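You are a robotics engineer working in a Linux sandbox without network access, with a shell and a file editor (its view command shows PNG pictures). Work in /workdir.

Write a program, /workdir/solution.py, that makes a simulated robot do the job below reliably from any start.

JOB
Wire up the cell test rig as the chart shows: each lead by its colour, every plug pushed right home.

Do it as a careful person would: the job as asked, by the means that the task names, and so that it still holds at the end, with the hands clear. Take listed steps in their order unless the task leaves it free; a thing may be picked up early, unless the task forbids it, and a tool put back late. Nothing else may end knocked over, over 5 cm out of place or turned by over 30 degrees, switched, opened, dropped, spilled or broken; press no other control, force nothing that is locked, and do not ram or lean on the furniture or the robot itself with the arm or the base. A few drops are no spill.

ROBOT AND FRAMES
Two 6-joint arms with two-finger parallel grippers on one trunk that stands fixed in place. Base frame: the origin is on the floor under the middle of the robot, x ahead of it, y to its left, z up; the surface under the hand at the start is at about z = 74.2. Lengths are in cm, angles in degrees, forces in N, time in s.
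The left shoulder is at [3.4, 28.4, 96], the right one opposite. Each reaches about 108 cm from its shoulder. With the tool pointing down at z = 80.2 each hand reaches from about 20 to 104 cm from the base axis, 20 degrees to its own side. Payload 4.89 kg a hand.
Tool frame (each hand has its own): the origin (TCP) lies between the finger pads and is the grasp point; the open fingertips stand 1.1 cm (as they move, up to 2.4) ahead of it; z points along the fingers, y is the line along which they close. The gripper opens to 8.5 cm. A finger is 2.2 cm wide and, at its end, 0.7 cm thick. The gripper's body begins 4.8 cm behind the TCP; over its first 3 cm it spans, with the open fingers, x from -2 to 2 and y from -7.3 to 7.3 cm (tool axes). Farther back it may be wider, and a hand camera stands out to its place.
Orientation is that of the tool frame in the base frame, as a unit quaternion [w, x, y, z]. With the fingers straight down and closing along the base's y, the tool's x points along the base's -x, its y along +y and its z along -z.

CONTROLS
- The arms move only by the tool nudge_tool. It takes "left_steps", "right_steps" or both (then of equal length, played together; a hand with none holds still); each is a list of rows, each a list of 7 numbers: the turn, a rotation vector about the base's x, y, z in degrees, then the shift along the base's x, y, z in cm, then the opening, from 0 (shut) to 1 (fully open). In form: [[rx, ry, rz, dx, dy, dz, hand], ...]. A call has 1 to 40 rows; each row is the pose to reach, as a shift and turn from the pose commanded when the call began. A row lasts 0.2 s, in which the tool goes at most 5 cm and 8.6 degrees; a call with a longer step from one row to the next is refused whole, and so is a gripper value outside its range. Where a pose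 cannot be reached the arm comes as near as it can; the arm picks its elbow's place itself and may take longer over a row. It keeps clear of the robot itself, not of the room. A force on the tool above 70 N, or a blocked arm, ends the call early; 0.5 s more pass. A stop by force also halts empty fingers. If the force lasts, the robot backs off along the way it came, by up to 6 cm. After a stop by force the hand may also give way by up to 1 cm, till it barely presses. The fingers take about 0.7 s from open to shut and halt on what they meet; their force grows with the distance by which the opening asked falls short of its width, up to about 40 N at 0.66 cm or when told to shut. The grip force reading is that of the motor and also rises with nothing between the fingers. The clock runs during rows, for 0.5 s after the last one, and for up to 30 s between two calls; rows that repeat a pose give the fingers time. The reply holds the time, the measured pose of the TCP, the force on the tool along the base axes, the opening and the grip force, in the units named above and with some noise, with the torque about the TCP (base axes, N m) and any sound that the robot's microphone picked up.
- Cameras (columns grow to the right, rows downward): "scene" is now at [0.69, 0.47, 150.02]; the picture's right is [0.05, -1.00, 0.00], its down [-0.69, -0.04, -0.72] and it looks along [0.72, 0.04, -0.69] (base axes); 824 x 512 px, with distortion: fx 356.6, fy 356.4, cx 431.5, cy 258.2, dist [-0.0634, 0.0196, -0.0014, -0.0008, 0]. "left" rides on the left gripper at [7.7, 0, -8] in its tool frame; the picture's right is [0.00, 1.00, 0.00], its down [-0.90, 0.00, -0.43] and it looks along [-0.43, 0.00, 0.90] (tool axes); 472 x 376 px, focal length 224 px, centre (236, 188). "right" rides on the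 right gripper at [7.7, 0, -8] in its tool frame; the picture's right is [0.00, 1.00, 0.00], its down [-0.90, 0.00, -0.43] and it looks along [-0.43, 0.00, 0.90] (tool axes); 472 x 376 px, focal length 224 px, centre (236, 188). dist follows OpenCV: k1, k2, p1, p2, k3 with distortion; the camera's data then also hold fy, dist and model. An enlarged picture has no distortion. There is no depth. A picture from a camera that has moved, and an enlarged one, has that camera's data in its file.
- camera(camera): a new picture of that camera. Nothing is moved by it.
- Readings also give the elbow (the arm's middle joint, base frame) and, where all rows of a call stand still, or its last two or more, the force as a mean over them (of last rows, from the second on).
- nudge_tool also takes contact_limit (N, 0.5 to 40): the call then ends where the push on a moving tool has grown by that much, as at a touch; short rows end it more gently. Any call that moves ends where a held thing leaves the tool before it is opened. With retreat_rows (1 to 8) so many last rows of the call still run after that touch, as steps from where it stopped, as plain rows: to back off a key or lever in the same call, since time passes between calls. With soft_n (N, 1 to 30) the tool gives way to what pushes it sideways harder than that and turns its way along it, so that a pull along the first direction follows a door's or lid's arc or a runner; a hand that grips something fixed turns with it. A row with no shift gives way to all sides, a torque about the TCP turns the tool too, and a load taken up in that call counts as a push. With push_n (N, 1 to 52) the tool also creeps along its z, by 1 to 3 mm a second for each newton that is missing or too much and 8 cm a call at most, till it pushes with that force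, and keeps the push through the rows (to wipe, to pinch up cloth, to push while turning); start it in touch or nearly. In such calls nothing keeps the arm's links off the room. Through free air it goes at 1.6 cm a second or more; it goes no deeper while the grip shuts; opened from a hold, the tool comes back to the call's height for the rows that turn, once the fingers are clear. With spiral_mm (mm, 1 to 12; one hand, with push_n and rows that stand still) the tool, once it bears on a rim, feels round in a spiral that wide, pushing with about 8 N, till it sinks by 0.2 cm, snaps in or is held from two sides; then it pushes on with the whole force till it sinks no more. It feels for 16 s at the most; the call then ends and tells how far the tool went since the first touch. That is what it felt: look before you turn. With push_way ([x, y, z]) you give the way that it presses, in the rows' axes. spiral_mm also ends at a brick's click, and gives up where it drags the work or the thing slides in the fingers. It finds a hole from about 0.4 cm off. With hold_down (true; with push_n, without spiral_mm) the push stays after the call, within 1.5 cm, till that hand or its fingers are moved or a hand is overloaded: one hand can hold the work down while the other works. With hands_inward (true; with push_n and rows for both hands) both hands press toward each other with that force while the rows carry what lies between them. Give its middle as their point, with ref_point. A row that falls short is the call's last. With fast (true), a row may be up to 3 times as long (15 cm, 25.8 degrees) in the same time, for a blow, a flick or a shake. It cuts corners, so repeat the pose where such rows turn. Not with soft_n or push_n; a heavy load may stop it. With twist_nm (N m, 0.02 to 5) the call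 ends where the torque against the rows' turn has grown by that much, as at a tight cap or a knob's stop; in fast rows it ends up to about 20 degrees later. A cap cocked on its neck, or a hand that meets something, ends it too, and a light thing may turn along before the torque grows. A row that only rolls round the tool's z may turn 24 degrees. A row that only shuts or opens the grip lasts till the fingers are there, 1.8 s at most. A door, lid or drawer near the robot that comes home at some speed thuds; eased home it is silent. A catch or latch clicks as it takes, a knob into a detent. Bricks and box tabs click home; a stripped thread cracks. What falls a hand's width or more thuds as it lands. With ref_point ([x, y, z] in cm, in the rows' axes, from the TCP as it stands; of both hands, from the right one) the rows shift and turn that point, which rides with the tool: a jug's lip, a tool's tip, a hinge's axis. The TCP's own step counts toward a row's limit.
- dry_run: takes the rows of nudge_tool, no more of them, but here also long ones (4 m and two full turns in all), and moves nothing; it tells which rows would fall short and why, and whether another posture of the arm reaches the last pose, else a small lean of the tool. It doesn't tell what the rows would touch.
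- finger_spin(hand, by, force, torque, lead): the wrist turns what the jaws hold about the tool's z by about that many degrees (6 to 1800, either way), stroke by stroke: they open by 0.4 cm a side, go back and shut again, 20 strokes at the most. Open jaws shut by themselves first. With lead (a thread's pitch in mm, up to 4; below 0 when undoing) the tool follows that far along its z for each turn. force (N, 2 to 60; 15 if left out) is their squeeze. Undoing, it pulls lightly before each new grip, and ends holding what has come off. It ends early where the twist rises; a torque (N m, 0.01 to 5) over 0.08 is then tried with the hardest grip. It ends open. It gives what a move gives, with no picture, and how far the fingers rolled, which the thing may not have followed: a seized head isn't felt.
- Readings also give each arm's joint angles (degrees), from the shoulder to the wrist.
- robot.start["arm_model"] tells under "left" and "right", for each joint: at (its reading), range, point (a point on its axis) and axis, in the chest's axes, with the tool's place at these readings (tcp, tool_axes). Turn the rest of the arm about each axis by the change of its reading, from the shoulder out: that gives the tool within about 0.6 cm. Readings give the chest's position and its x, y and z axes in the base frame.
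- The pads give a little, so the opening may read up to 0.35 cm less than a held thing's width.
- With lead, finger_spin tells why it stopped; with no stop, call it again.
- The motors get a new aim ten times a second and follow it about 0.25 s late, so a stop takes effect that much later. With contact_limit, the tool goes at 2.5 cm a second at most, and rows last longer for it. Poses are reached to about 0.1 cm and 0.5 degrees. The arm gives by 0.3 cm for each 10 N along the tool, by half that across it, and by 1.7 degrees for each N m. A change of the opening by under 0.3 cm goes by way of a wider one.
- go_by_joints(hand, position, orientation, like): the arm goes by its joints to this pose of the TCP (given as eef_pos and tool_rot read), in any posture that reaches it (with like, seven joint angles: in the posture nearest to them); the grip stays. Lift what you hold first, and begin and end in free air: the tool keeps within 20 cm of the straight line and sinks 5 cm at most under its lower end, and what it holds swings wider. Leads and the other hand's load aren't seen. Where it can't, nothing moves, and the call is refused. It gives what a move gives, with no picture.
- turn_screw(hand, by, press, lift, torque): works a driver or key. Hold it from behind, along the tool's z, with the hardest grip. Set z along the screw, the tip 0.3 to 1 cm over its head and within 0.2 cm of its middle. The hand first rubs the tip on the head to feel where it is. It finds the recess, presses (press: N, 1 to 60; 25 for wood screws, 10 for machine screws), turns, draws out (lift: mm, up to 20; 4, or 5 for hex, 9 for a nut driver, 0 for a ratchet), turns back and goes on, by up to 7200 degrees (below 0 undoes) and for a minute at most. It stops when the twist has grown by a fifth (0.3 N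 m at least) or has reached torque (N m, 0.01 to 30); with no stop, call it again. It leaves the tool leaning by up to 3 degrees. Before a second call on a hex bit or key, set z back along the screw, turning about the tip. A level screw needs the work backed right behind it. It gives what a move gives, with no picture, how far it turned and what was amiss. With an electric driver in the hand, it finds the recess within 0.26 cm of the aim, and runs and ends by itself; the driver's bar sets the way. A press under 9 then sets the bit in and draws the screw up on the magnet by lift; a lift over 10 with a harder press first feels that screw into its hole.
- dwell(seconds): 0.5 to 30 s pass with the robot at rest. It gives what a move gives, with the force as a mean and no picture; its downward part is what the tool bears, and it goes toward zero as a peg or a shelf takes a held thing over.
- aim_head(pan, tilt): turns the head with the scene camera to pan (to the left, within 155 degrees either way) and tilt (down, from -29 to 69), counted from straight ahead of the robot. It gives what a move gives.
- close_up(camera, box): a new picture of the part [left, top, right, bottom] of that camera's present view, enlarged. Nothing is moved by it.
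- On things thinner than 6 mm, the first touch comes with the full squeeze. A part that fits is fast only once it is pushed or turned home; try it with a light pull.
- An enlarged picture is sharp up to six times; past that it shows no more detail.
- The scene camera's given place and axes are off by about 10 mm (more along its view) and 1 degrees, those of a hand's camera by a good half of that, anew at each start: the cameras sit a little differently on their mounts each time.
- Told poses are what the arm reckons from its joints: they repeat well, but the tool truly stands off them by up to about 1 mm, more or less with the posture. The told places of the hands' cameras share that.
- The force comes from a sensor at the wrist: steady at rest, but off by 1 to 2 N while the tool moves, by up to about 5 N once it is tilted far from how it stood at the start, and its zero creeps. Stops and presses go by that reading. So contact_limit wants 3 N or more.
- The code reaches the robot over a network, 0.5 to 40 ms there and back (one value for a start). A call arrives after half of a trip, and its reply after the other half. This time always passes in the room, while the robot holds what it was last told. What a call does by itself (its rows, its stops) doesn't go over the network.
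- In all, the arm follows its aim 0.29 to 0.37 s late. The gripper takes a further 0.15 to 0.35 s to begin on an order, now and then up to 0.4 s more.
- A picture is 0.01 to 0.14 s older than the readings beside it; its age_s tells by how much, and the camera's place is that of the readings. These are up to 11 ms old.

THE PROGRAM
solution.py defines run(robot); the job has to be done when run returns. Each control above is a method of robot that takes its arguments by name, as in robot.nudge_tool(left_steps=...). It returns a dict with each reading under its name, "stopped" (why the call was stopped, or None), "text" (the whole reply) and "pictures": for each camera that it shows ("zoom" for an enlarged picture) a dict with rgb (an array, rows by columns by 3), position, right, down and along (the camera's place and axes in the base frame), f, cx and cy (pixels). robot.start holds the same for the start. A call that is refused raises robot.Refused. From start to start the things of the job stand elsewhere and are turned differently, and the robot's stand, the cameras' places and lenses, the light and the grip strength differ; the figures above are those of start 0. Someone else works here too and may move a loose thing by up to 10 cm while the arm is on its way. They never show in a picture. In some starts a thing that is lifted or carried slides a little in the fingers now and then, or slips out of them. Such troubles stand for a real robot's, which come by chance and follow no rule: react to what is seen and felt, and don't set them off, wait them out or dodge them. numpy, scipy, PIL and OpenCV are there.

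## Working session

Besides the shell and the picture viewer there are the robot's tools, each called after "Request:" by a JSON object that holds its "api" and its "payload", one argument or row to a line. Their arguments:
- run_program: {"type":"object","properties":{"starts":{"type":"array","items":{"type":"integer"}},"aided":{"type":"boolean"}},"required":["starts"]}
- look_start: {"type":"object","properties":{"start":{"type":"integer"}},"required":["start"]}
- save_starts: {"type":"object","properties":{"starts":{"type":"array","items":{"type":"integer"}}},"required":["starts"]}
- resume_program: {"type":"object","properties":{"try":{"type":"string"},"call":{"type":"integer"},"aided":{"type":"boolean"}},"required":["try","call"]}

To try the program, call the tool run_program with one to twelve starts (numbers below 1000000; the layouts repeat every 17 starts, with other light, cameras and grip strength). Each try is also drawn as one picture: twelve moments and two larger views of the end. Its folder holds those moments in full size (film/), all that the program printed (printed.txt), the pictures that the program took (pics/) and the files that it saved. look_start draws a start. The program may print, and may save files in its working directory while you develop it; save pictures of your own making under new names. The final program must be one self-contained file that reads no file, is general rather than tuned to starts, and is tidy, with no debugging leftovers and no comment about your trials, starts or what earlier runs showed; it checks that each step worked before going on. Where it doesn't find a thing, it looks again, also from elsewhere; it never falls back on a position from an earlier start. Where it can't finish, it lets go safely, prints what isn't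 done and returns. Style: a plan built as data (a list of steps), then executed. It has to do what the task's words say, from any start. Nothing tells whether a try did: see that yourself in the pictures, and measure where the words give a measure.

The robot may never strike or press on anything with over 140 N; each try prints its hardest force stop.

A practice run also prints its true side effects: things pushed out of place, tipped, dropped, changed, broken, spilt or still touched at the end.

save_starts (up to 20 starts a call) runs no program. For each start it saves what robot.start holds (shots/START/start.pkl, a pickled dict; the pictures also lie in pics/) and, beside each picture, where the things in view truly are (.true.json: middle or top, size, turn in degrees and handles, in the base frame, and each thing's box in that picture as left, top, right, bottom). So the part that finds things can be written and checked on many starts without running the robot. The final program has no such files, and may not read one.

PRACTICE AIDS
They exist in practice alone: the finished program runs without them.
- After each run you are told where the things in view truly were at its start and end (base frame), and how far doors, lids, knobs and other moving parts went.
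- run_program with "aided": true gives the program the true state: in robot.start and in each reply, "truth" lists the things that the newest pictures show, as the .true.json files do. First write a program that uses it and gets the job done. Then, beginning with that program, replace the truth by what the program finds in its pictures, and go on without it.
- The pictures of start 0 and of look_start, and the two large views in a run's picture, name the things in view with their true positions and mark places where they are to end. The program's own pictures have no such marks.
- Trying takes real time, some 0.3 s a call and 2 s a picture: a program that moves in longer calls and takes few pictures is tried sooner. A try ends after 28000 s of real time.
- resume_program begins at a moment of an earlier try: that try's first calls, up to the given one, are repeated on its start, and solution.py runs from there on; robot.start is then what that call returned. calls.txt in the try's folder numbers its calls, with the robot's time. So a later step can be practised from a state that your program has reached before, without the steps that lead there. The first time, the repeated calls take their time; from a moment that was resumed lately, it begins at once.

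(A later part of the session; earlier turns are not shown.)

```bash
cd /workdir && cat build.sh && wc -l src/*.py && cat src/a_vision.py
```

```text
#!/bin/bash
cd /workdir; cat src/a_vision.py src/b_robot.py > solution.py
for x in "$@"; do cat src/$x.py >> solution.py; done
python3 -c "import solution" && wc -l solution.py
   527 src/a_vision.py
   427 src/a_vision_old.py
   861 src/b_robot.py
    85 src/dev.py
    13 src/force1.py
     6 src/force2.py
     7 src/force3.py
  1212 src/keep_009.py
  1378 src/keep_010.py
  4516 total
"""Wire up the cell test rig as its chart shows.

The head camera finds the rig, reads the chart and maps the loose leads. Both hand cameras
are calibrated on the sockets. A plan (a list of steps) is built from that map and executed:
each plug is measured from close by, picked up, measured again in the fingers, pushed home and
checked. When a step fails, a new plan is built from what is then seen.

Lengths are in cm, angles in degrees. A pose is a 4 x 4 matrix. The rig's frame has its origin
on the mat at the foot of the front panels, x into the panels and y to the left. A plug's frame
has its origin in the middle of the body and x toward the pin.
"""
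import functools
import itertools
from collections import Counter, namedtuple

import cv2
import numpy as np
from scipy.optimize import least_squares
from scipy.spatial.transform import Rotation

COLOURS = ("red", "green", "blue", "yellow", "black")
MAT_Z = 74.2

# The rig: its sockets from left to right, and the block that the instruments fill.
SOCKET_Y = np.array([23.0, 19, 12, 8, 4, 0, -7, -11, -18, -22])
SOCKET_IS_RED = np.array([0, 1, 1, 0, 0, 1, 1, 0, 1, 0], bool)
SOCKET_Z = 4.5
SOCKET_RADIUS = 0.85
SOCKETS = np.array([[0, y, SOCKET_Z] for y in SOCKET_Y])
RIG_HALF_WIDTH = 26.0
RIG_HEIGHT = 12.5
CHART_X = 15.0

# A plug: a six-sided body with the pin ahead of it and a tapered sleeve behind it.
BODY_HALF_LENGTH = 1.5
BODY_RADIUS = 0.72
PIN_LENGTH = 1.5
PIN_TIP = np.array([BODY_HALF_LENGTH + PIN_LENGTH, 0, 0])
SLEEVE_END = -2.7
REST_HEIGHT = 0.6


class Failed(Exception):
    """A step did not come out as it should."""


class Blocked(Failed):
    """The fingers cannot get at a plug where it lies."""


class Bumped(Failed):
    """An arm met something on its way."""


# ---------------------------------------------------------------------------------- geometry

def pose(position=(0, 0, 0), yaw=0.0, pitch=0.0, roll=0.0):
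    """The pose whose x axis heads along yaw and rises by pitch."""
    matrix = np.eye(4)
    matrix[:3, :3] = Rotation.from_euler("ZYX", [yaw, -pitch, roll], degrees=True).as_matrix()
    matrix[:3, 3] = position
    return matrix


def place(frame, points):
    """Points given in a frame, as seen from that frame's parent."""
    return np.asarray(points, float) @ frame[:3, :3].T + frame[:3, 3]


def within(frame, points):
    """Points given in a frame's parent, as seen from the frame."""
    return (np.asarray(points, float) - frame[:3, 3]) @ frame[:3, :3]


def yaw_of(frame):
    return np.degrees(np.arctan2(frame[1, 0], frame[0, 0]))


def pitch_of(frame):
    return np.degrees(np.arcsin(np.clip(frame[2, 0], -1, 1)))


def wrapped(angle):
    return (angle + 180) % 360 - 180


def distance(frame, other):
    return np.linalg.norm(frame[:3, 3] - other[:3, 3])


def raised(frame, height):
    return pose([0, 0, height]) @ frame


def at_height(frame, height):
    return raised(frame, height - frame[2, 3])


def lattice(xs, ys, zs):
    """All points with these coordinates; a single value leaves out its axis."""
    return np.stack(np.meshgrid(xs, ys, zs, indexing="ij"), -1).squeeze()


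def box(middle, half_sizes):
    """Points at the corners of a box and halfway between them."""
    return lattice(*[[-1, 0, 1]] * 3).reshape(-1, 3) * half_sizes + np.asarray(middle, float)


def ring(x, radius, corners):
    angles = np.arange(corners) * 2 * np.pi / corners
    return np.c_[np.full(corners, x), radius * np.cos(angles), radius * np.sin(angles)]


BODY = np.vstack([ring(BODY_HALF_LENGTH, BODY_RADIUS, 6), ring(-BODY_HALF_LENGTH, BODY_RADIUS, 6),
                  ring(-1.8, 0.45, 6)])
SLEEVE = np.vstack([ring(-1.8, 0.39, 16), ring(SLEEVE_END, 0.28, 16)])
CABLE_STUB = np.vstack([ring(SLEEVE_END, 0.22, 8), ring(-3.5, 0.22, 8)])


# ------------------------------------------------------------------------------------ vision

class View:
    """A picture with its camera, in the rig's frame.

    mount is the camera's turn and shift from its told place.
    """

    def __init__(self, picture, mount, rig):
        told = np.array([picture["right"], picture["down"], picture["along"]]).T
        self.axes = rig[:3, :3].T @ told @ Rotation.from_rotvec(mount[:3], degrees=True).as_matrix()
        self.eye = within(rig, picture["position"] + told @ mount[3:])
        self.focal = picture["f"]
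        self.centre = np.array([picture["cx"], picture["cy"]]) - 0.5
        self.picture = picture
        self.rgb = picture["rgb"]

    def project(self, points):
        local = (points - self.eye) @ self.axes
        return self.centre + self.focal * local[..., :2] / np.maximum(local[..., 2:], 1e-3)

    def rays(self, pixels):
        return np.c_[(pixels - self.centre) / self.focal, np.ones(len(pixels))] @ self.axes.T

    def scale(self, point):
        """Pixels per cm at this point."""
        return self.focal / ((point - self.eye) @ self.axes[:, 2])

    def sees(self, points):
        pixels = self.project(points)
        return np.all((pixels > 1) & (pixels < np.array(self.rgb.shape[1::-1]) - 2), -1)

    def rectify(self, points):
        """The picture's colours at a sheet of points."""
        return sample(self.rgb.astype(np.float32), self.project(points))


def sample(image, pixels):
    return cv2.remap(image, pixels.astype(np.float32), None, cv2.INTER_LINEAR,
                     borderMode=cv2.BORDER_REPLICATE)


def disc(radius):
    size = 2 * int(round(radius)) + 1
    return cv2.getStructuringElement(cv2.MORPH_ELLIPSE, (size, size))


def ramp(values, low, high):
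    return np.clip((values - low) / (high - low), 0, 1)


def colour_masks(rgb, scale):
    """For each colour, how surely each pixel shows a narrow thing of that colour (0 to 1).

    "black" takes in deep shadows. "cable" holds all colours, but of black only what is darker
    than any shadow.
    """
    logs = np.log(cv2.GaussianBlur(rgb.astype(np.float32), (0, 0), 0.8) + 6)
    tint = np.median((logs - logs.mean(2, keepdims=True))[::4, ::4], axis=(0, 1))
    red, green, blue = cv2.split(logs - tint)
    window = np.ones((2 * int(1.5 * scale) + 1,) * 2, np.uint8)

    def narrow(values):
        return cv2.morphologyEx(values, cv2.MORPH_TOPHAT, window)

    strengths = {"red": red - np.maximum(green, blue) - np.maximum(green - blue, 0),
                 "green": green - np.maximum(red, blue),
                 "blue": blue - np.maximum(red, green),
                 "yellow": 0.7 * (np.minimum(red, green) - blue - np.abs(red - green))}
    masks = {colour: ramp(narrow(np.maximum(strength, 0)), 0.14, 0.38)
             for colour, strength in strengths.items()}
    coloured = np.max(list(strengths.values()), axis=0)
    darkness = narrow(-np.maximum(np.maximum(red, green), blue))
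    masks["cable"] = np.max([*masks.values(), ramp(darkness, 1.0, 1.3)], axis=0)
    masks["black"] = ramp(darkness, 0.35, 0.75) * (1 - ramp(coloured, 0.15, 0.3))
    return masks


def peaks(values, floor, spacing, most):
    """Row and column of the highest values, each at least spacing from the others."""
    values, found = values.astype(np.float32), []
    while len(found) < most and values.max() > floor:
        row, column = np.unravel_index(values.argmax(), values.shape)
        found.append((row, column))
        cv2.circle(values, (int(column), int(row)), int(spacing), float(floor) - 1, -1)
    return np.array(found, int).reshape(-1, 2)


def find_rig(view):
    """The rig's rough pose in the view's frame, from the pattern of its red sockets, or None."""
    scale = -view.focal * view.axes[2, 2] / view.eye[2]
    red = (colour_masks(view.rgb, scale)["red"] > 0.6).astype(np.uint8)
    _, _, stats, centres = cv2.connectedComponentsWithStats(red)
    area = stats[:, cv2.CC_STAT_AREA] / scale ** 2
    rays = view.rays(centres[(area > 0.15) & (area < 9)])
    spots = view.eye + rays * (SOCKET_Z - view.eye[2]) / rays[:, 2:]
    offsets = SOCKET_Y[SOCKET_IS_RED]
    for left, right in itertools.permutations(spots, 2):
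        along = (left - right) / np.ptp(offsets)
        stretch = np.linalg.norm(along)
        if along[1] < 0.7 * stretch or not 0.6 < stretch < 1.6:
            continue
        origin = right - offsets[-1] * along
        expected = origin + offsets[:, None] * along
        if np.linalg.norm(expected[:, None] - spots, axis=2).min(1).max() < 0.7 * stretch:
            origin = view.eye + (origin - view.eye) / stretch - [0, 0, SOCKET_Z]
            return pose(origin, np.degrees(np.arctan2(-along[0], along[1])))
    return None


def read_chart(view):
    """The two sockets of each colour as the chart behind the rig shows them, or None."""
    step = 0.1
    sheet = lattice(CHART_X, np.arange(36, -36, -step), np.arange(50, 8, -step))
    masks = colour_masks(view.rectify(sheet.transpose(1, 0, 2)), 1 / step)
    ink = (sum(masks[colour] for colour in COLOURS) > 0.4).astype(np.uint8)
    ink = cv2.morphologyEx(ink, cv2.MORPH_CLOSE, disc(1))
    radii = np.hypot(*np.mgrid[-15:16, -15:16]) * step
    dot = (radii < 0.9).astype(np.float32)
    likeness = cv2.matchTemplate(ink.astype(np.float32), dot, cv2.TM_CCOEFF_NORMED)
    spots = peaks(likeness, 0.68, 2 / step, 30) + 15
    for first, last in itertools.permutations(spots, 2):
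        if last[1] - first[1] < 20 / step:
            continue
        line = np.interp(spots[:, 1], [first[1], last[1]], [first[0], last[0]], -99, -99)
        dots = sorted(spots[np.abs(spots[:, 0] - line) < 0.5 / step], key=lambda spot: spot[1])
        if len(dots) != len(SOCKETS):
            continue

        def colour_below(spot, near, far):
            patch = np.s_[spot[0] + int(near / step):spot[0] + int(far / step),
                          spot[1] - 2:spot[1] + 3]
            return max(COLOURS, key=lambda colour: masks[colour][patch].sum())

        is_red = [colour_below(spot, -0.7, -0.3) == "red" for spot in dots]
        lines = [colour_below(spot, 1.2, 4.0) for spot in dots]
        if np.array_equal(is_red, SOCKET_IS_RED) and set(Counter(lines).values()) == {2}:
            return {colour: [i for i, line in enumerate(lines) if line == colour]
                    for colour in COLOURS}
    return None


def find_socket(view, socket, search):
    """The pixel of a socket's middle, looked for within search of where it should be."""
    step, half = 0.04, 27
    steps = np.arange(-half - int(search / step), half + int(search / step) + 1) * step
    if not view.sees(SOCKETS[socket] + ring(0, 1.2, 4)).all():
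        return None
    image = view.rectify(SOCKETS[socket] + lattice(0, steps, steps))[..., 1]
    radii = np.hypot(*np.mgrid[-half:half + 1, -half:half + 1]) * step
    likeness = cv2.matchTemplate(image, (radii > SOCKET_RADIUS).astype(np.float32),
                                 cv2.TM_CCOEFF_NORMED)
    if likeness.max() < 0.7:
        return None
    middle = np.array(np.unravel_index(likeness.argmax(), likeness.shape), float) + half
    spokes = ring(1, 1, 48)
    reach = np.arange(0.6, 1.1, 0.01) / step
    for _ in range(2):
        profiles = sample(image, (middle + spokes[:, None, 1:] * reach[:, None])[..., ::-1])
        dark = profiles[:, :6].mean(1, keepdims=True)
        light = np.maximum(profiles[:, -6:].mean(1, keepdims=True), dark + 1)
        rim = reach[-1] - ramp(profiles, dark, light).sum(1) * (reach[1] - reach[0])
        circle = np.linalg.lstsq(spokes, rim, rcond=None)[0]
        middle += circle[1:]
    if np.std(rim - spokes @ circle) * step > 0.035:
        return None
    return view.project(SOCKETS[socket] + np.r_[0, steps[0] + middle * step])


def fit_mount(sightings, rig, mount, rig_doubt):
    """The camera mount and rig pose that explain sightings (picture, points, pixels) best."""
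    def moved(values):
        return rig @ pose(values[6:9], values[9])

    def misses(values):
        errors = []
        for picture, points, pixels in sightings:
            view = View(picture, values[:6], moved(values))
            errors.append((view.project(points) - pixels) / view.scale(points)[:, None])
        return np.concatenate(errors).ravel()

    fit = least_squares(lambda x: np.r_[misses(x) / 0.02, x[:6], x[6:] / rig_doubt],
                        np.r_[mount, np.zeros(4)], loss="soft_l1", f_scale=2)
    return fit.x[:6], moved(fit.x), np.median(np.abs(misses(fit.x)))


class Map:
    """The leads on a stretch of the table, as seen from above."""

    def __init__(self, views, x_range, y_range, step=0.1):
        self.step = step
        self.eye = views[0].eye
        self.points = lattice(np.arange(*x_range, step), np.arange(*y_range, step), REST_HEIGHT)
        self.corner = self.points[0, 0, :2]
        self.masks = dict.fromkeys((*COLOURS, "cable"), np.zeros(self.points.shape[:2], np.float32))
        in_sight = ~self._behind_rig()
        for view in views:
            seen = view.sees(self.points) & in_sight
            if not seen.any():
                continue
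            pixels, scale = view.project(self.points), view.scale(self.points[seen].mean(0))
            for colour, mask in colour_masks(view.rgb, scale).items():
                self.masks[colour] = np.maximum(self.masks[colour], sample(mask, pixels) * seen)

    def _behind_rig(self):
        x, y = self.points[..., 0], self.points[..., 1]
        share = np.clip(x / np.maximum(x - self.eye[0], 1e-3), 0, 1)
        at_panel = y + (self.eye[1] - y) * share
        return (x > -1) & (np.minimum(np.abs(y), np.abs(at_panel)) < RIG_HALF_WIDTH + 0.5)

    def pixels(self, points):
        return (np.asarray(points)[..., :2] - self.corner)[..., ::-1] / self.step

    def read(self, image, points):
        points = np.asarray(points)
        return sample(image, self.pixels(points).reshape(1, -1, 2)).reshape(points.shape[:-1])

    def trace(self, colour, plug, length):
        """Poses along a plug's cable, half a cm apart and heading toward the plug."""
        turns = np.arange(-24, 25, 4)
        feelers = np.array([place(pose(yaw=turn), lattice(-np.arange(0.3, 4, 0.15), 0, 0))
                            for turn in turns])
        path = [plug @ pose([SLEEVE_END, 0, 0])]
        while len(path) <= 2 * length:
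            # The far part of a feeler finds the cable again where another one crosses it.
            felt = self.read(self.masks[colour], place(path[-1], feelers))
            scores = np.maximum(felt[:, :10].mean(1), 0.4 * felt[:, -10:].mean(1))
            if scores.max() < 0.25:
                break
            turn = turns[np.argmax(scores - 0.002 * np.abs(turns))]
            path.append(path[-1] @ pose(yaw=turn) @ pose([-0.5, 0, 0]))
        return path

    def clutter(self, colour, plug, cable):
        """Where leads lie, leaving out one plug and a stretch of its cable."""
        own = np.zeros(self.points.shape[:2], np.uint8)
        for outline in self._shadow(plug):
            cv2.fillConvexPoly(own, np.round(outline).astype(np.int32), 1)
        spine = [place(plug, PIN_TIP)] + [point[:3, 3] for point in cable]
        cv2.polylines(own, [np.round(self.pixels(spine)).astype(np.int32)], False, 1,
                      int(0.5 / self.step))
        elsewhere = 1 - cv2.dilate(own, disc(0.2 / self.step))
        black_plugs = cv2.morphologyEx(self.masks["black"] * elsewhere, cv2.MORPH_OPEN,
                                       disc(0.5 / self.step))
        over_it = np.minimum(self.masks["cable"], self.others(colour))
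        over_it = cv2.morphologyEx(over_it, cv2.MORPH_OPEN, disc(0.1 / self.step))
        return np.max([self.masks["cable"] * elsewhere, black_plugs, over_it], axis=0)

    def others(self, colour):
        """Where the leads of all other colours lie."""
        return np.max([self.masks[other] for other in COLOURS if other != colour], axis=0)

    def area(self, image, frame, half_length, half_width):
        """How many square cm an image covers of a rectangle about a pose."""
        patch = lattice(np.linspace(-half_length, half_length, 25),
                        np.linspace(-half_width, half_width, 35), 0)
        return self.read(image, place(frame, patch)).mean() * 4 * half_length * half_width

    def _shadow(self, plug):
        """The outlines, in pixels, of the parts of a plug as this map shows them."""
        for part in (BODY, SLEEVE, CABLE_STUB):
            rays = place(plug, part) - self.eye
            pixels = self.pixels(self.eye + rays * (REST_HEIGHT - self.eye[2]) / rays[:, 2:])
            yield cv2.convexHull(pixels.astype(np.float32))[:, 0]

    def _match(self, mask, cell, yaw):
        """The best fit of a plug with this heading near a cell: its likeness and pose."""
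        half, search = int(4.6 / self.step), int(1.6 / self.step)
        shape = np.zeros((2 * half + 1,) * 2, np.uint8)
        for outline in self._shadow(pose(self.points[tuple(cell)], yaw)):
            corners = np.round((outline - cell[::-1] + half) * 16).astype(np.int32)
            cv2.fillConvexPoly(shape, corners, 1, shift=4)
        border = cv2.dilate(shape, disc(0.5 / self.step)) - shape
        core = cv2.erode(shape, disc(1))
        kernel = (core / core.sum() - border / border.sum()).astype(np.float32)
        size = 2 * (half + search) + 1
        patch = cv2.getRectSubPix(mask, (size, size), (float(cell[1]), float(cell[0])))
        scores = cv2.matchTemplate(patch, kernel, cv2.TM_CCORR)
        shift = np.array(np.unravel_index(scores.argmax(), scores.shape)) - search
        return scores.max(), pose(self.points[tuple(cell)] + np.r_[shift * self.step, 0], yaw)

    def _cable_behind(self, mask, plug):
        """From -1 to 1: how much more cable there is behind the plug than ahead of it."""
        fan = lattice([3.8, 4.3, 4.8], np.linspace(-1.2, 1.2, 25), 0)
        behind, ahead = (self.read(mask, place(plug, side * fan)).max(1).mean() for side in (-1, 1))
        return behind - ahead

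    def find_plugs(self, colour, least_likeness=0.63):
        """The poses of the plugs of this colour that lie here, the surest first."""
        own, found = self.masks[colour], []
        maybe = np.maximum(own, 0.35 * self.masks["cable"])

        def best_match(cell, yaws):
            fits = [self._match(maybe, cell, yaw) for yaw in yaws]
            return max(((fit + 0.1 * self._cable_behind(own, plug), plug) for fit, plug in fits),
                       key=lambda fit: fit[0])

        kernel = disc(0.6 / self.step).astype(np.float32)
        for cell in peaks(cv2.filter2D(own, -1, kernel / kernel.sum()), 0.6, 2 / self.step, 20):
            _, rough = best_match(cell, np.arange(0, 360, 12))
            likeness, plug = best_match(cell, yaw_of(rough) + np.arange(-6, 7, 3))
            score = likeness + 0.015 * len(self.trace(colour, plug, 10))
            # Other things stand round the mat, so only a clear plug on a long cable counts there.
            on_mat = plug[0, 3] < 6 and abs(plug[1, 3]) < 45
            if likeness > least_likeness and (on_mat or score > 1.2):
                found.append((score, plug))
        plugs = []
        for _, plug in sorted(found, key=lambda fit: -fit[0]):
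            if all(np.any(np.abs(within(other, plug[:3, 3])[:2]) > [4, 1.1]) for other in plugs):
                plugs.append(plug)
        return plugs


def outline_of(view, plug):
    """Points on the outline of a plug (in its own frame), and the outline's normals there."""
    hulls = []
    for part in (BODY, SLEEVE, CABLE_STUB):
        pixels = view.project(place(plug, part)).astype(np.float32)
        order = cv2.convexHull(pixels, returnPoints=False).ravel()
        hulls.append((part[order], pixels[order]))
    scale, points, normals = view.scale(plug[:3, 3]), [], []
    for corners, pixels in hulls[:2]:
        sides, edges = np.roll(pixels, -1, 0) - pixels, np.roll(corners, -1, 0) - corners
        lengths = np.linalg.norm(sides, axis=1)
        ends = np.cumsum(lengths)
        for run in np.arange(0.03 * scale, ends[-1], 0.06 * scale):
            i = min(np.searchsorted(ends, run), len(ends) - 1)
            share = 1 - (ends[i] - run) / lengths[i]
            pixel = tuple(map(float, pixels[i] + share * sides[i]))
            if all(other is pixels or cv2.pointPolygonTest(other, pixel, True) < -0.05 * scale
                   for _, other in hulls):
                points.append(corners[i] + share * edges[i])
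                normals.append(np.array([sides[i, 1], -sides[i, 0]]) / lengths[i])
    return np.array(points), np.array(normals)


class Edges:
    """Finds the border of a plug of one colour in a view."""

    def __init__(self, view, colour, near):
        self.view = view
        self.scale = view.scale(near)
        self.own = colour_masks(view.rgb, self.scale)[colour]
        self.light = cv2.GaussianBlur(view.rgb.astype(np.float32), (0, 0), 0.9).min(2)

    def strength(self, pixels, normals):
        """How much each pixel looks like the plug's border, which is sharper than a shadow's."""
        deep, inner, outer, far = (sample(self.light, pixels + offset * normals)
                                   for offset in (-4.5, -1.5, 1.5, 4.5))
        own_inner, own_outer = (sample(self.own, pixels + offset * normals) for offset in (-3, 3))
        step = outer - inner - np.maximum(np.minimum(inner - deep, far - outer), 0)
        return np.maximum(step, 0) / (far + 15) * (0.2 + 0.8 * own_inner) * (1 - 0.3 * own_outer)

    def snap(self, pixels, normals, reach):
        """The border nearest to each pixel along its normal, and whether there is one."""
        offsets = np.arange(-reach * self.scale, reach * self.scale, 0.25)
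        strength = self.strength(pixels[:, None] + offsets[:, None] * normals[:, None],
                                 normals[:, None])
        best = (strength * (1 - 0.3 * (offsets / offsets[0]) ** 2)).argmax(1)
        found = (strength.max(1) > 0.06) & (best > 0) & (best < len(offsets) - 1)
        return pixels + offsets[best, None] * normals, found


def fit_plug(edge_views, guess, doubt, visible=None):
    """Fit the plug's outline to the views.

    doubt tells how far the guess may be off: along, across, up, and in yaw, pitch and roll.
    visible picks the outline points to go by. Gives the pose and the share of the outline found.
    """
    upright = pose(guess[:3, 3], yaw_of(guess), pitch_of(guess))
    rolled = np.linalg.inv(upright) @ guess

    def moved(values):
        return upright @ pose(values[:3], *values[3:]) @ rolled

    def misses(values, matches):
        plug = moved(values)
        return np.concatenate([
            np.sum((edges.view.project(place(plug, points)) - border) * normals, 1) / edges.scale
            for edges, points, normals, border in matches])

    values = np.zeros(6)
    for reach in (0.35, 0.25, 0.15, 0.1, 0.1):
        matches, total = [], 0
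        for edges in edge_views:
            points, normals = outline_of(edges.view, moved(values))
            if visible:
                chosen = visible(place(rolled, points))
                points, normals = points[chosen], normals[chosen]
            pixels = edges.view.project(place(moved(values), points))
            border, found = edges.snap(pixels, normals, reach)
            matches.append((edges, points[found], normals[found], border[found]))
            total += len(points)
        for _ in range(3):
            weights = 1 / np.sqrt(1 + (misses(values, matches) / (0.25 * reach)) ** 2) / 0.04
            values = least_squares(lambda x: np.r_[weights * misses(x, matches), x / doubt],
                                   values, x_scale=doubt, max_nfev=3).x
    return moved(values), np.sum(np.abs(misses(values, matches)) < 0.04) / total


def best_fit(edge_views, guesses, doubt, visible=None):
    """The first good fit from one of the guesses, or else the best of them all."""
    fits = []
    for guess in guesses:
        fits.append(fit_plug(edge_views, guess, np.array(doubt), visible))
        if fits[-1][1] > 0.8:
            break
    return max(fits, key=lambda fit: fit[1])
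```

```bash
cd /workdir && sed -n 1,520p src/b_robot.py
```

```text
# ------------------------------------------------------------------------- cameras and hands

# A hand's frame is its tool frame turned over: x away from its camera and z up the fingers.
TURN_OVER = np.diag([-1.0, 1, -1, 1])
FINGERTIP = np.array([0, 0, -2.38])
FINGER_HALF_WIDTH = 1.1
FINGER_THICKNESS = 0.7
HAND_CAMERA = np.array([-7.7, 0, 8])
HAND_SHAPE = np.vstack([box([0, 0, 0], [1.1, 2.2, 2.4]), box([0, 0, 3], [1.8, 4.5, 1]),
                        box([0, 0, 6.5], [2, 7, 2]), box([0, 0, 12], [4, 4, 4]),
                        box(HAND_CAMERA, [2.5, 2.5, 2.5])])
WRIST = np.array([0, 0, 24.2])
WRIST_AHEAD, WRIST_INWARD = 10.0, 13.3
FULL_OPENING = 8.5
STIFFNESS = 32.0
SNAG_FORCE = 9
AHEAD, DOWN = np.array([1.0, 0, 0]), np.array([0, 0, -1.0])
TRAVEL_HEIGHT = 17.0
PARK = np.array([36.0, 34, 117])
ARM_LIMIT_Y = 54.0


class Camera:
    """One camera, with its own idea of how it sits on its mount and where the rig stands."""

    def __init__(self, robot, name):
        self.robot, self.name = robot, name
        self.mount = np.zeros(6)
        self.rig = pose([0, 0, MAT_Z])
        self.whole = robot.start["pictures"][name]
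        self.sightings = []

    def look(self, points=None):
        """A new view: all that the camera sees, or enlarged so that the points fill it."""
        if points is None:
            self.whole = self.robot.camera(camera=self.name)["pictures"][self.name]
            return View(self.whole, self.mount, self.rig)
        pixels = View(self.whole, self.mount, self.rig).project(np.asarray(points, float))
        size = np.array(self.whole["rgb"].shape[1::-1])
        frame = np.r_[np.clip(pixels.min(0), 0, size - 40), np.clip(pixels.max(0), 40, size)]
        reply = self.robot.close_up(camera=self.name, box=frame.astype(int).tolist())
        return View(reply["pictures"]["zoom"], self.mount, self.rig)

    def calibrate(self, picture, rig, rig_doubt):
        """Add the sockets of a picture, sought about this rig pose. Tells whether they fit."""
        view = View(picture, self.mount, rig)
        pixels = [find_socket(view, socket, 1.8) for socket in range(len(SOCKETS))]
        found = [socket for socket, pixel in enumerate(pixels) if pixel is not None]
        if len(found) < 3:
            return False
        sightings = self.sightings + [(picture, SOCKETS[found], [pixels[i] for i in found])]
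        mount, rig, error = fit_mount(sightings, self.rig, self.mount, rig_doubt)
        if error < 0.05:
            self.sightings, self.mount, self.rig = sightings, mount, rig
        return error < 0.05


class Hand:
    """One arm with its gripper and camera. Its poses are given in the rig's frame."""

    def __init__(self, robot, side):
        self.robot, self.side = robot, side
        self.sign = 1 if side == "left" else -1
        self.shoulder = np.array(robot.start["arm_model"][side]["point"][0])
        self.camera = Camera(robot, side)
        self.reply = robot.start
        self.opening = FULL_OPENING

    @property
    def in_base(self):
        frame = pose(self.reply[f"{self.side}_eef_pos"])
        frame[:3, :3] = Rotation.from_quat(np.roll(self.reply[f"{self.side}_tool_rot"], -1)).as_matrix()
        return frame @ TURN_OVER

    @property
    def pose(self):
        return np.linalg.inv(self.camera.rig) @ self.in_base

    @property
    def width(self):
        return self.reply[f"{self.side}_width"]

    @property
    def force(self):
        return np.array(self.reply[f"{self.side}_force"])

    @property
    def has_lost_hold(self):
        return "left the tool" in (self.reply["stopped"] or "")

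    def command(self, rows, **options):
        """Play rows of turn and shift with the present opening. Tells whether they were stopped."""
        before = self.in_base
        steps = [[*map(float, row), self.opening / FULL_OPENING] for row in rows]
        self.reply = self.robot.nudge_tool(**{f"{self.side}_steps": steps}, **options)
        motion, whole = self.in_base @ np.linalg.inv(before), self.camera.whole
        axes = {axis: motion[:3, :3] @ whole[axis] for axis in ("right", "down", "along")}
        self.camera.whole = dict(whole, position=place(motion, whole["position"]), **axes)
        return bool(self.reply["stopped"])

    def _coordinates(self, frame):
        """Position, yaw, pitch and roll in the base frame, the yaw within the wrist's range."""
        yaw, pitch, roll = Rotation.from_matrix(frame[:3, :3]).as_euler("ZYX", degrees=True)
        x, y, _ = frame[:3, 3] - self.shoulder
        middle = np.degrees(np.arctan2(y, x)) + 12 * self.sign
        return np.r_[frame[:3, 3], middle + wrapped(yaw - middle), -pitch, roll]

    def _path(self, goals, stride, swing):
        """Base frame poses from the hand through the goals, at most stride and swing apart."""
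        path = [self._coordinates(self.in_base)]
        for goal in goals:
            end = self._coordinates(self.camera.rig @ goal)
            shift, turn = np.linalg.norm((end - path[-1]).reshape(2, 3), axis=1)
            path.extend(np.linspace(path[-1], end, int(max(shift / stride, turn / swing)) + 2)[1:])
        return [pose(point[:3], *point[3:]) for point in path]

    @staticmethod
    def _rows(path):
        start = path[0]
        return [np.r_[Rotation.from_matrix(goal[:3, :3] @ start[:3, :3].T).as_rotvec(degrees=True),
                      goal[:3, 3] - start[:3, 3]] for goal in path[1:]]

    def _stays_over_bench(self, in_base):
        """Whether the forearm keeps clear of the bench's ends, where a wall may stand."""
        x, y, _ = place(in_base, WRIST) - self.shoulder
        ahead = np.sqrt(max(x ** 2 + y ** 2 - WRIST_INWARD ** 2, 0))
        heading = np.degrees(np.arctan2(y, x) + self.sign * np.arctan2(WRIST_INWARD, ahead))
        forearm_end = place(pose(self.shoulder, heading), [ahead - WRIST_AHEAD, 0, 0])
        return abs(within(self.camera.rig, forearm_end)[1]) < ARM_LIMIT_Y

    def reaches(self, *goals):
        path = self._path(goals, 40, 60)
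        if not all(map(self._stays_over_bench, path[1:])):
            return False
        steps = [[*map(float, row), 0.3] for row in self._rows(path)]
        return "fall short" not in self.robot.dry_run(**{f"{self.side}_steps": steps})["text"]

    def _follow(self, path, **options):
        """Tells whether the hand was stopped on this path."""
        stretches = (self._rows(path[first:first + 23]) for first in range(0, len(path) - 1, 22))
        return any(self.command(rows + rows[-1:], **options) for rows in stretches)

    def move(self, *goals, stride=4.5, opening=None):
        """Go through the goals, in free air."""
        self.opening = self.opening if opening is None else opening
        if self._follow(self._path(goals, stride, 7)):
            raise (Failed if self.has_lost_hold else Bumped)(self.reply["stopped"])
        if distance(self.pose, goals[-1]) > 1.0:
            raise Failed(f"the {self.side} hand fell short")

    def feel(self, goal, limit, stride=0.5):
        """Go slowly toward the goal. Tells whether something pushed back with limit newtons."""
        stride = max(stride, distance(self.pose, goal) / 21)
        return self._follow(self._path([goal], stride, 7), contact_limit=limit)

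    def carry(self, *goals):
        """Take what the hand holds slowly through the goals; where it snags, go back a little."""
        path = self._path(goals, 2, 7)
        if not self._follow(path, contact_limit=SNAG_FORCE):
            return
        if self.has_lost_hold:
            raise Failed("it slipped out of the fingers")
        reached = np.argmin([distance(point, self.in_base) for point in path])
        self.move(np.linalg.inv(self.camera.rig) @ path[max(reached - 6, 0)], stride=1)
        raise Blocked("a cable has snagged")

    def bear(self, direction, newtons, unloaded):
        """Creep along a direction, or back, till the hand pushes that hard. Tells whether it does.

        unloaded is the force that the hand read in free air.
        """
        direction = self.camera.rig[:3, :3] @ direction
        for _ in range(6):
            missing = newtons + (self.force - unloaded) @ direction
            if abs(missing) < 1 + 0.1 * newtons:
                return True
            shift = np.r_[0, 0, 0, direction * np.clip(missing / STIFFNESS, -0.6, 0.5)]
            self.command([shift / 2, shift, shift])
        return False

    def seek_hole(self):
        """Press toward the panels and feel round for a hole."""
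        self.command(np.zeros((2, 6)), push_n=14, spiral_mm=5,
                     push_way=self.camera.rig[:3, 0].tolist())

    def grip(self, opening):
        self.opening = opening
        self.command(np.zeros((1, 6)))

    def travel(self, goal, opening=None):
        """Rise clear of the rig, cross over and come down to the goal."""
        ends = [at_height(end, max(end[2, 3], TRAVEL_HEIGHT)) for end in (self.pose, goal)]
        self.move(*ends, goal, opening=opening)

    def park(self):
        """Go out of the head camera's sight and the other hand's way."""
        spot = np.linalg.inv(self.camera.rig) @ pose(PARK * [1, self.sign, 1])
        if distance(self.pose, spot) > 3:
            self.travel(spot)

    def calibrate(self, rig):
        """Look at the sockets from several sides, to place this hand's camera and the rig."""
        camera = self.camera
        camera.rig = rig
        for x, y in ((-12, 0), (-18, 0), (-16, 5), (-16, -5)):
            self.travel(pose([x, y, TRAVEL_HEIGHT], pitch=25))
            view = camera.look()
            found = find_rig(view)
            if found is not None and camera.calibrate(view.picture, rig @ found, 3.0):
                break
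        else:
            raise Failed(f"the {self.side} camera does not see the rig")
        # The views from afar come first; they settle the rig's place before the hand goes near.
        spots = [(-9, 5, 12, 0, 38), (-3, 14, 19, 0, -5), (-4, 16, 13, 0, 20), (-6, 8, 14, 40, 20),
                 (-6, 0, 14, -40, 20), (-4, -2, 13, 0, 20)]
        for x, y, z, yaw, pitch in spots:
            spot = pose([x, self.sign * y, z], self.sign * yaw, pitch)
            if self.reaches(spot):
                self.move(spot)
                camera.calibrate(camera.look().picture, camera.rig, 3.0)
        if len(camera.sightings) < 4:
            raise Failed(f"the {self.side} camera does not make out the sockets")


# ---------------------------------------------------------------------------- handling plugs

LEAN = 12.0
GRIP_X = -0.45
GRIP_Z = -0.35
GRIP_OPENING = 2.5
SLIDE_OPENING = 2.0
PLUG_WIDTHS = (1.0, 1.6)
CABLE_WIDTHS = (0.08, 0.8)
CARRY_HEIGHT = 9.5
SEATING_FORCE = 23
HOME_GAP = 0.13
JAMMED_GAP = 0.2


def hand_for(plug, along=GRIP_X):
    """The pose of a hand that holds the plug that far along it, its camera over the cable."""
    return plug @ pose([along, 0, GRIP_Z], pitch=LEAN) @ pose(-FINGERTIP)


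def pinch_for(spot, turn):
    """The pose of an upright hand, turned by so much, that pinches a cable on the table."""
    return at_height(spot @ pose(yaw=turn), -FINGERTIP[2])


def seated(socket, gap=0.0):
    """The pose of a plug in line with a socket, that far from home."""
    return pose(SOCKETS[socket] - [BODY_HALF_LENGTH + gap, 0, 0])


def has_room(hand_pose, filled):
    """Whether a hand can come down to this pose, clear of the rig and the plugs in it."""
    x, y, z = place(hand_pose, HAND_SHAPE).T
    in_rig = (x > -0.5) & (np.abs(y) < RIG_HALF_WIDTH + 0.5) & (z < RIG_HEIGHT + 0.5)
    on_plug = [(x > -5) & (np.abs(y - SOCKET_Y[socket]) < 1.2) & (z < SOCKET_Z + 1.2)
               for socket in filled]
    return not np.any([in_rig, *on_plug])


def drawn_back(hand_pose, x):
    """A hand's pose, taken straight back from the rig until it is no nearer than x."""
    return pose([min(0, x - hand_pose[0, 3]), 0, 0]) @ hand_pose


def check_hold(hand, widths):
    if not widths[0] < hand.width < widths[1]:
        raise Failed(f"the fingers are {hand.width} cm apart, so they do not hold it properly")


def look_down(hand, hand_pose, spot):
    """A view and a map of what lies round a spot, from high over a hand pose."""
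    hand.travel(at_height(hand_pose, TRAVEL_HEIGHT), opening=GRIP_OPENING)
    view = hand.camera.look(place(spot, box([0, 0, 0], [6, 5, 0])))
    x, y, _ = spot[:3, 3]
    return view, Map([view], (x - 10, x + 10), (y - 10, y + 10))


def choose_landing(near, colour, plug, filled):
    """Where along a plug, and how far open, the fingers come down best, and what they meet."""
    clutter = near.clutter(colour, plug, near.trace(colour, plug, 4))
    places = [(GRIP_X, GRIP_OPENING), (GRIP_X, SLIDE_OPENING), (4.5, 0.2)]
    places += [(along, SLIDE_OPENING if abs(along) < 3.1 else 1.3)
               for along in np.arange(-4.2, 4.3, 0.7)]
    options = []
    for along, opening in places:
        covered = near.area(clutter, plug @ pose([along, 0, 0]), FINGER_HALF_WIDTH + 0.2,
                            opening / 2 + FINGER_THICKNESS + 0.1)
        if along == GRIP_X or has_room(hand_for(plug, along), filled):
            effort = 0.06 * abs(along - GRIP_X) + 0.15 * (GRIP_OPENING - opening)
            options.append((covered + effort, along, opening, covered))
    return min(options)[1:]


def land(hand, landing, opening):
    """Lower the open fingers until they barely touch the table."""
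    hand.move(raised(landing, 5), opening=opening)
    hand.move(raised(landing, 2), stride=1.5)
    unloaded = hand.force
    if hand.feel(raised(landing, -0.25), 6) and hand.pose[2, 3] > landing[2, 3] + 0.35:
        raise Failed("the fingers came down on something")
    if (hand.force - unloaded)[2] > 1:
        hand.bear(DOWN, 0, unloaded)


def shut_and_lift(hand, widths):
    """Grip and lift, and make sure that something of the right width is held."""
    hand.grip(0)
    check_hold(hand, widths)
    hand.carry(at_height(hand.pose, CARRY_HEIGHT))
    check_hold(hand, widths)


def pick_up(hand, colour, expected, filled, wary):
    """Take a loose plug and lift it. Gives its pose in the hand."""
    high, near = look_down(hand, hand_for(expected), expected)
    seen = next((plug for plug in near.find_plugs(colour, 0.45) if distance(plug, expected) < 3
                 and abs(wrapped(yaw_of(plug) - yaw_of(expected))) < 40), None)
    if seen is None:
        raise Failed("the plug is not where it was seen")
    hand.move(raised(hand_for(seen), 5.5))
    low = hand.camera.look(place(seen, box([0, 0, 0], [4, 2.5, 1])))
    changes = [pose([0, 0.4, 0]), pose([0, -0.4, 0]), pose([0.5, 0, 0]), pose([-0.3, 0, 0.6]),
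               pose([0, 0, 0.4], pitch=-18), pose([-0.3, 0, 0.4], pitch=15)]
    plug, share = best_fit([Edges(view, colour, seen[:3, 3]) for view in (high, low)],
                           [seen, expected] + [seen @ change for change in changes],
                           [0.4, 0.3, 0.3, 4, 4, 8])
    if share < 0.42:
        raise Failed("the plug is not seen clearly")
    resting = pose([*plug[:2, 3], REST_HEIGHT], yaw_of(plug))
    along, opening, covered = choose_landing(near, colour, resting, filled)
    if covered > 0.4 and wary:
        raise Blocked("another lead lies too close to the plug")
    if plug[2, 3] > REST_HEIGHT + 0.35 or abs(pitch_of(plug)) > 8:
        resting = pose([*plug[:2, 3], max(plug[2, 3] - 0.3, REST_HEIGHT)], yaw_of(plug),
                       np.clip(pitch_of(plug), -15, 10))
    landing = hand_for(resting, along)
    land(hand, landing, opening)
    if along != GRIP_X:
        # Sliding along the plug pushes aside what lies across it.
        grasp = raised(hand_for(resting), hand.pose[2, 3] - landing[2, 3])
        hand.move(raised(hand.pose, 0.1), opening=SLIDE_OPENING)
        hand.feel(raised(grasp, 0.1), 15)
        hand.feel(grasp, 15)
    held = np.linalg.inv(hand.pose) @ plug
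    shut_and_lift(hand, PLUG_WIDTHS)
    return held


def pinch_cable(hand, colour, spot, turn):
    """Take a cable where it passes a spot, and lift it."""
    _, near = look_down(hand, pinch_for(spot, turn), spot)
    spot = max((spot @ pose([0, aside, 0]) for aside in np.arange(-1, 1.01, 0.1)),
               key=lambda spot: near.area(near.masks[colour], spot, 1, 0.25))
    if near.area(near.masks[colour], spot, 1, 0.25) < 0.3:
        raise Failed("the cable is not where it was seen")
    land(hand, pinch_for(spot, turn), 1.5)
    shut_and_lift(hand, CABLE_WIDTHS)


def lay_down(hand):
    """Lower what the hand holds onto the table and let go."""
    lowest = place(hand.pose, box(FINGERTIP, [FINGER_HALF_WIDTH, 0, 0]))[:, 2].min()
    hand.feel(raised(hand.pose, 0.15 - lowest), 5)
    open_and_rise(hand)


def open_and_rise(hand):
    """Take the fingers out from among the cables, stepping aside if one is hooked on them."""
    hand.grip(GRIP_OPENING)
    start = hand.pose
    for aside in (1.5, -1.5, 3, -3):
        if not hand.feel(at_height(hand.pose, max(start[2, 3], CARRY_HEIGHT) + 1), 6):
            return
        hand.feel(raised(start, 0.5) @ pose([0, aside, 0]), 6)


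def measure_held(hand, colour, held):
    """The pose of the plug in the hand as its camera shows it; it may have slid since held."""
    check_hold(hand, PLUG_WIDTHS)
    expected = hand.pose @ pose(held[:3, 3] * [1, 0, 1], 0, pitch_of(held))
    view = hand.camera.look(place(expected, box([0, 0, 0], [3.2, 1.5, 0.8])))
    roll = np.degrees(np.arccos(np.clip(hand.width / 2 / BODY_RADIUS, 0.9, 1)))
    guesses = [expected @ pose([slide, 0, drop], pitch=pitch, roll=turn)
               for drop, pitch in ((0, 0), (-0.35, 5), (0, 12))
               for slide in (0, 0.5, -0.5, 1, -1) for turn in {roll, -roll}]
    plug, share = best_fit([Edges(view, colour, expected[:3, 3])], guesses,
                           [0.4, 0.05, 0.2, 1.5, 6, 8],
                           lambda points: np.abs(points[:, 1]) < hand.width / 2 - 0.1)
    if share < 0.55:
        raise Failed("the plug is not seen clearly in the fingers")
    held = np.linalg.inv(hand.pose) @ plug
    return pose(held[:3, 3], yaw_of(held), pitch_of(held))


def insert(hand, colour, socket, held):
    """Carry the held plug to its socket, push it home and let go."""
    def hand_at(gap):
        return seated(socket, gap) @ np.linalg.inv(held)

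    def has_entered():
        return place(hand.pose @ held, PIN_TIP)[0] > 0.5

    hand.carry(drawn_back(hand.pose, -7), at_height(hand_at(6), CARRY_HEIGHT),
               at_height(hand_at(4), CARRY_HEIGHT), hand_at(PIN_LENGTH + 1.5))
    for _ in range(3):
        held = measure_held(hand, colour, held)
        fingers_ahead = place(hand_at(0), FINGERTIP + [FINGER_HALF_WIDTH, 0, 0])[0]
        if fingers_ahead > -0.3 or not 5 < pitch_of(hand_at(0)) < 22:
            raise Failed("the plug has slid too far in the fingers")
        hand.move(hand_at(PIN_LENGTH + 0.5), stride=1)
        unloaded = hand.force
        hand.feel(hand_at(0.4), 7, stride=0.25)
        if not has_entered():
            hand.seek_hole()
        check_hold(hand, PLUG_WIDTHS)
        if has_entered():
            press_home(hand, unloaded)
            return
        hand.move(hand_at(PIN_LENGTH + 1.5), stride=1)
    raise Failed("the pin does not find the hole")


def press_home(hand, unloaded):
    """Push the plug that the hand holds in a socket, ease off, let go and rise."""
    hand.bear(AHEAD, SEATING_FORCE, unloaded)
    hand.bear(AHEAD, 7, unloaded)
    hand.grip(GRIP_OPENING)
    hand.move(pose([-0.8, 0, 3]) @ hand.pose, stride=1)


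def measure_gap(hand, colour, socket):
    """How far the plug in a socket stands out from home; None if the socket is empty."""
    for yaw in (0, 25, -25):
        hand.travel(at_height(hand_for(seated(socket, 0.5) @ pose(yaw=yaw)), TRAVEL_HEIGHT),
                    opening=GRIP_OPENING)
        view = hand.camera.look(place(seated(socket, 1), box([0, 0, 0], [3.5, 2.5, 1])))
        edges = Edges(view, colour, SOCKETS[socket])
        guesses = [seated(socket, gap) @ pose(roll=roll) for gap in (0, 0.5, 1) for roll in (0, 30)]
        plug, share = best_fit([edges], guesses, [0.4, 0.1, 0.04, 2, 1, 10],
                               lambda points: points[:, 0] < 0.3)
        body = view.project(place(plug, lattice([-1.2, -0.8, -0.4], [-0.3, 0.3], 0)))
        if share > 0.5 and sample(edges.own, body).mean() > 0.4:
            return -plug[0, 3] - BODY_HALF_LENGTH
        if find_socket(view, socket, 0.4) is not None:
            return None
    raise Failed(f"socket {socket + 1} is not seen clearly")


def grip_in_socket(hand, socket, gap):
    """Take hold of the plug in a socket. Gives the force that the hand read before."""
    grasp = hand_for(seated(socket, gap), GRIP_X - 0.3)
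    hand.move(raised(grasp, 2), stride=2)
    unloaded = hand.force
    hand.feel(grasp, 5)
    hand.grip(0)
    return unloaded


def see_home(hand, colour, socket):
    """Tells whether a socket holds its plug right home.

    A plug that stands out is pushed again. If it stays out, something is caught in front of it,
    and it is pulled and laid down to be put in afresh.
    """
    gap = measure_gap(hand, colour, socket)
    for _ in range(2):
        if gap is not None and gap > HOME_GAP:
            press_home(hand, grip_in_socket(hand, socket, gap))
            gap = measure_gap(hand, colour, socket)
    if gap is None or gap < JAMMED_GAP:
        return gap is not None
    grip_in_socket(hand, socket, gap)
    hand.feel(pose(-3 * AHEAD) @ hand.pose, SEATING_FORCE)
    hand.feel(drawn_back(hand.pose, -13), SNAG_FORCE)
    lay_down(hand)
    return False


# ---------------------------------------------------------------------------------- planning

Step = namedtuple("Step", "action colour socket plug", defaults=(None, None))
FAR = 20.0
LANE_X = -36.0
TETHER = 32.0


def cable_from(socket, other):
    """Points under the cable of a lead that is plugged in, from one socket to its middle."""
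    share = np.linspace(0, 1, 30)[:, None]
    y, middle = SOCKET_Y[socket], (SOCKET_Y[socket] + SOCKET_Y[other]) / 2
    return ((1 - share) ** 2 * [0, y] + 2 * share * (1 - share) * [-19, y]
            + share ** 2 * [-19, middle])


def is_far(plugs, sockets):
    """Whether a lead lies so far to one side that it has to be brought over first."""
    offsets = np.array([plug[1, 3] for plug in plugs]) - SOCKET_Y[sockets].mean()
    return all(offsets > FAR) or all(offsets < -FAR)


def order_plugs(chart, filled, loose, bench):
    """Steps that put in the loose plugs, so ordered that no cable comes to lie on one of them."""
    plugs = [(colour, plug) for colour in chart
             for plug in sorted(loose[colour], key=lambda plug: -plug[1, 3])]
    far = {colour for colour, sockets in chart.items()
           if filled.isdisjoint(sockets) and is_far(loose[colour], sockets)}
    cables = {a: cable_from(a, b) for pair in chart.values() for a, b in (pair, pair[::-1])}
    buries = {(socket, i): np.exp(-np.sum((cable - plug[:2, 3]) ** 2, 1).min() / 2.4 ** 2)
              for socket, cable in cables.items() for i, (_, plug) in enumerate(plugs)}
    leads = {colour: np.minimum(bench.masks[colour], bench.masks["cable"]) for colour in COLOURS}
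    crowds = {(other, i): min(0.3 * bench.area(leads[other], plug, 2, 2), 0.5) * (other != colour)
              for other in COLOURS for i, (colour, plug) in enumerate(plugs)}

    def moves(left, sockets):
```

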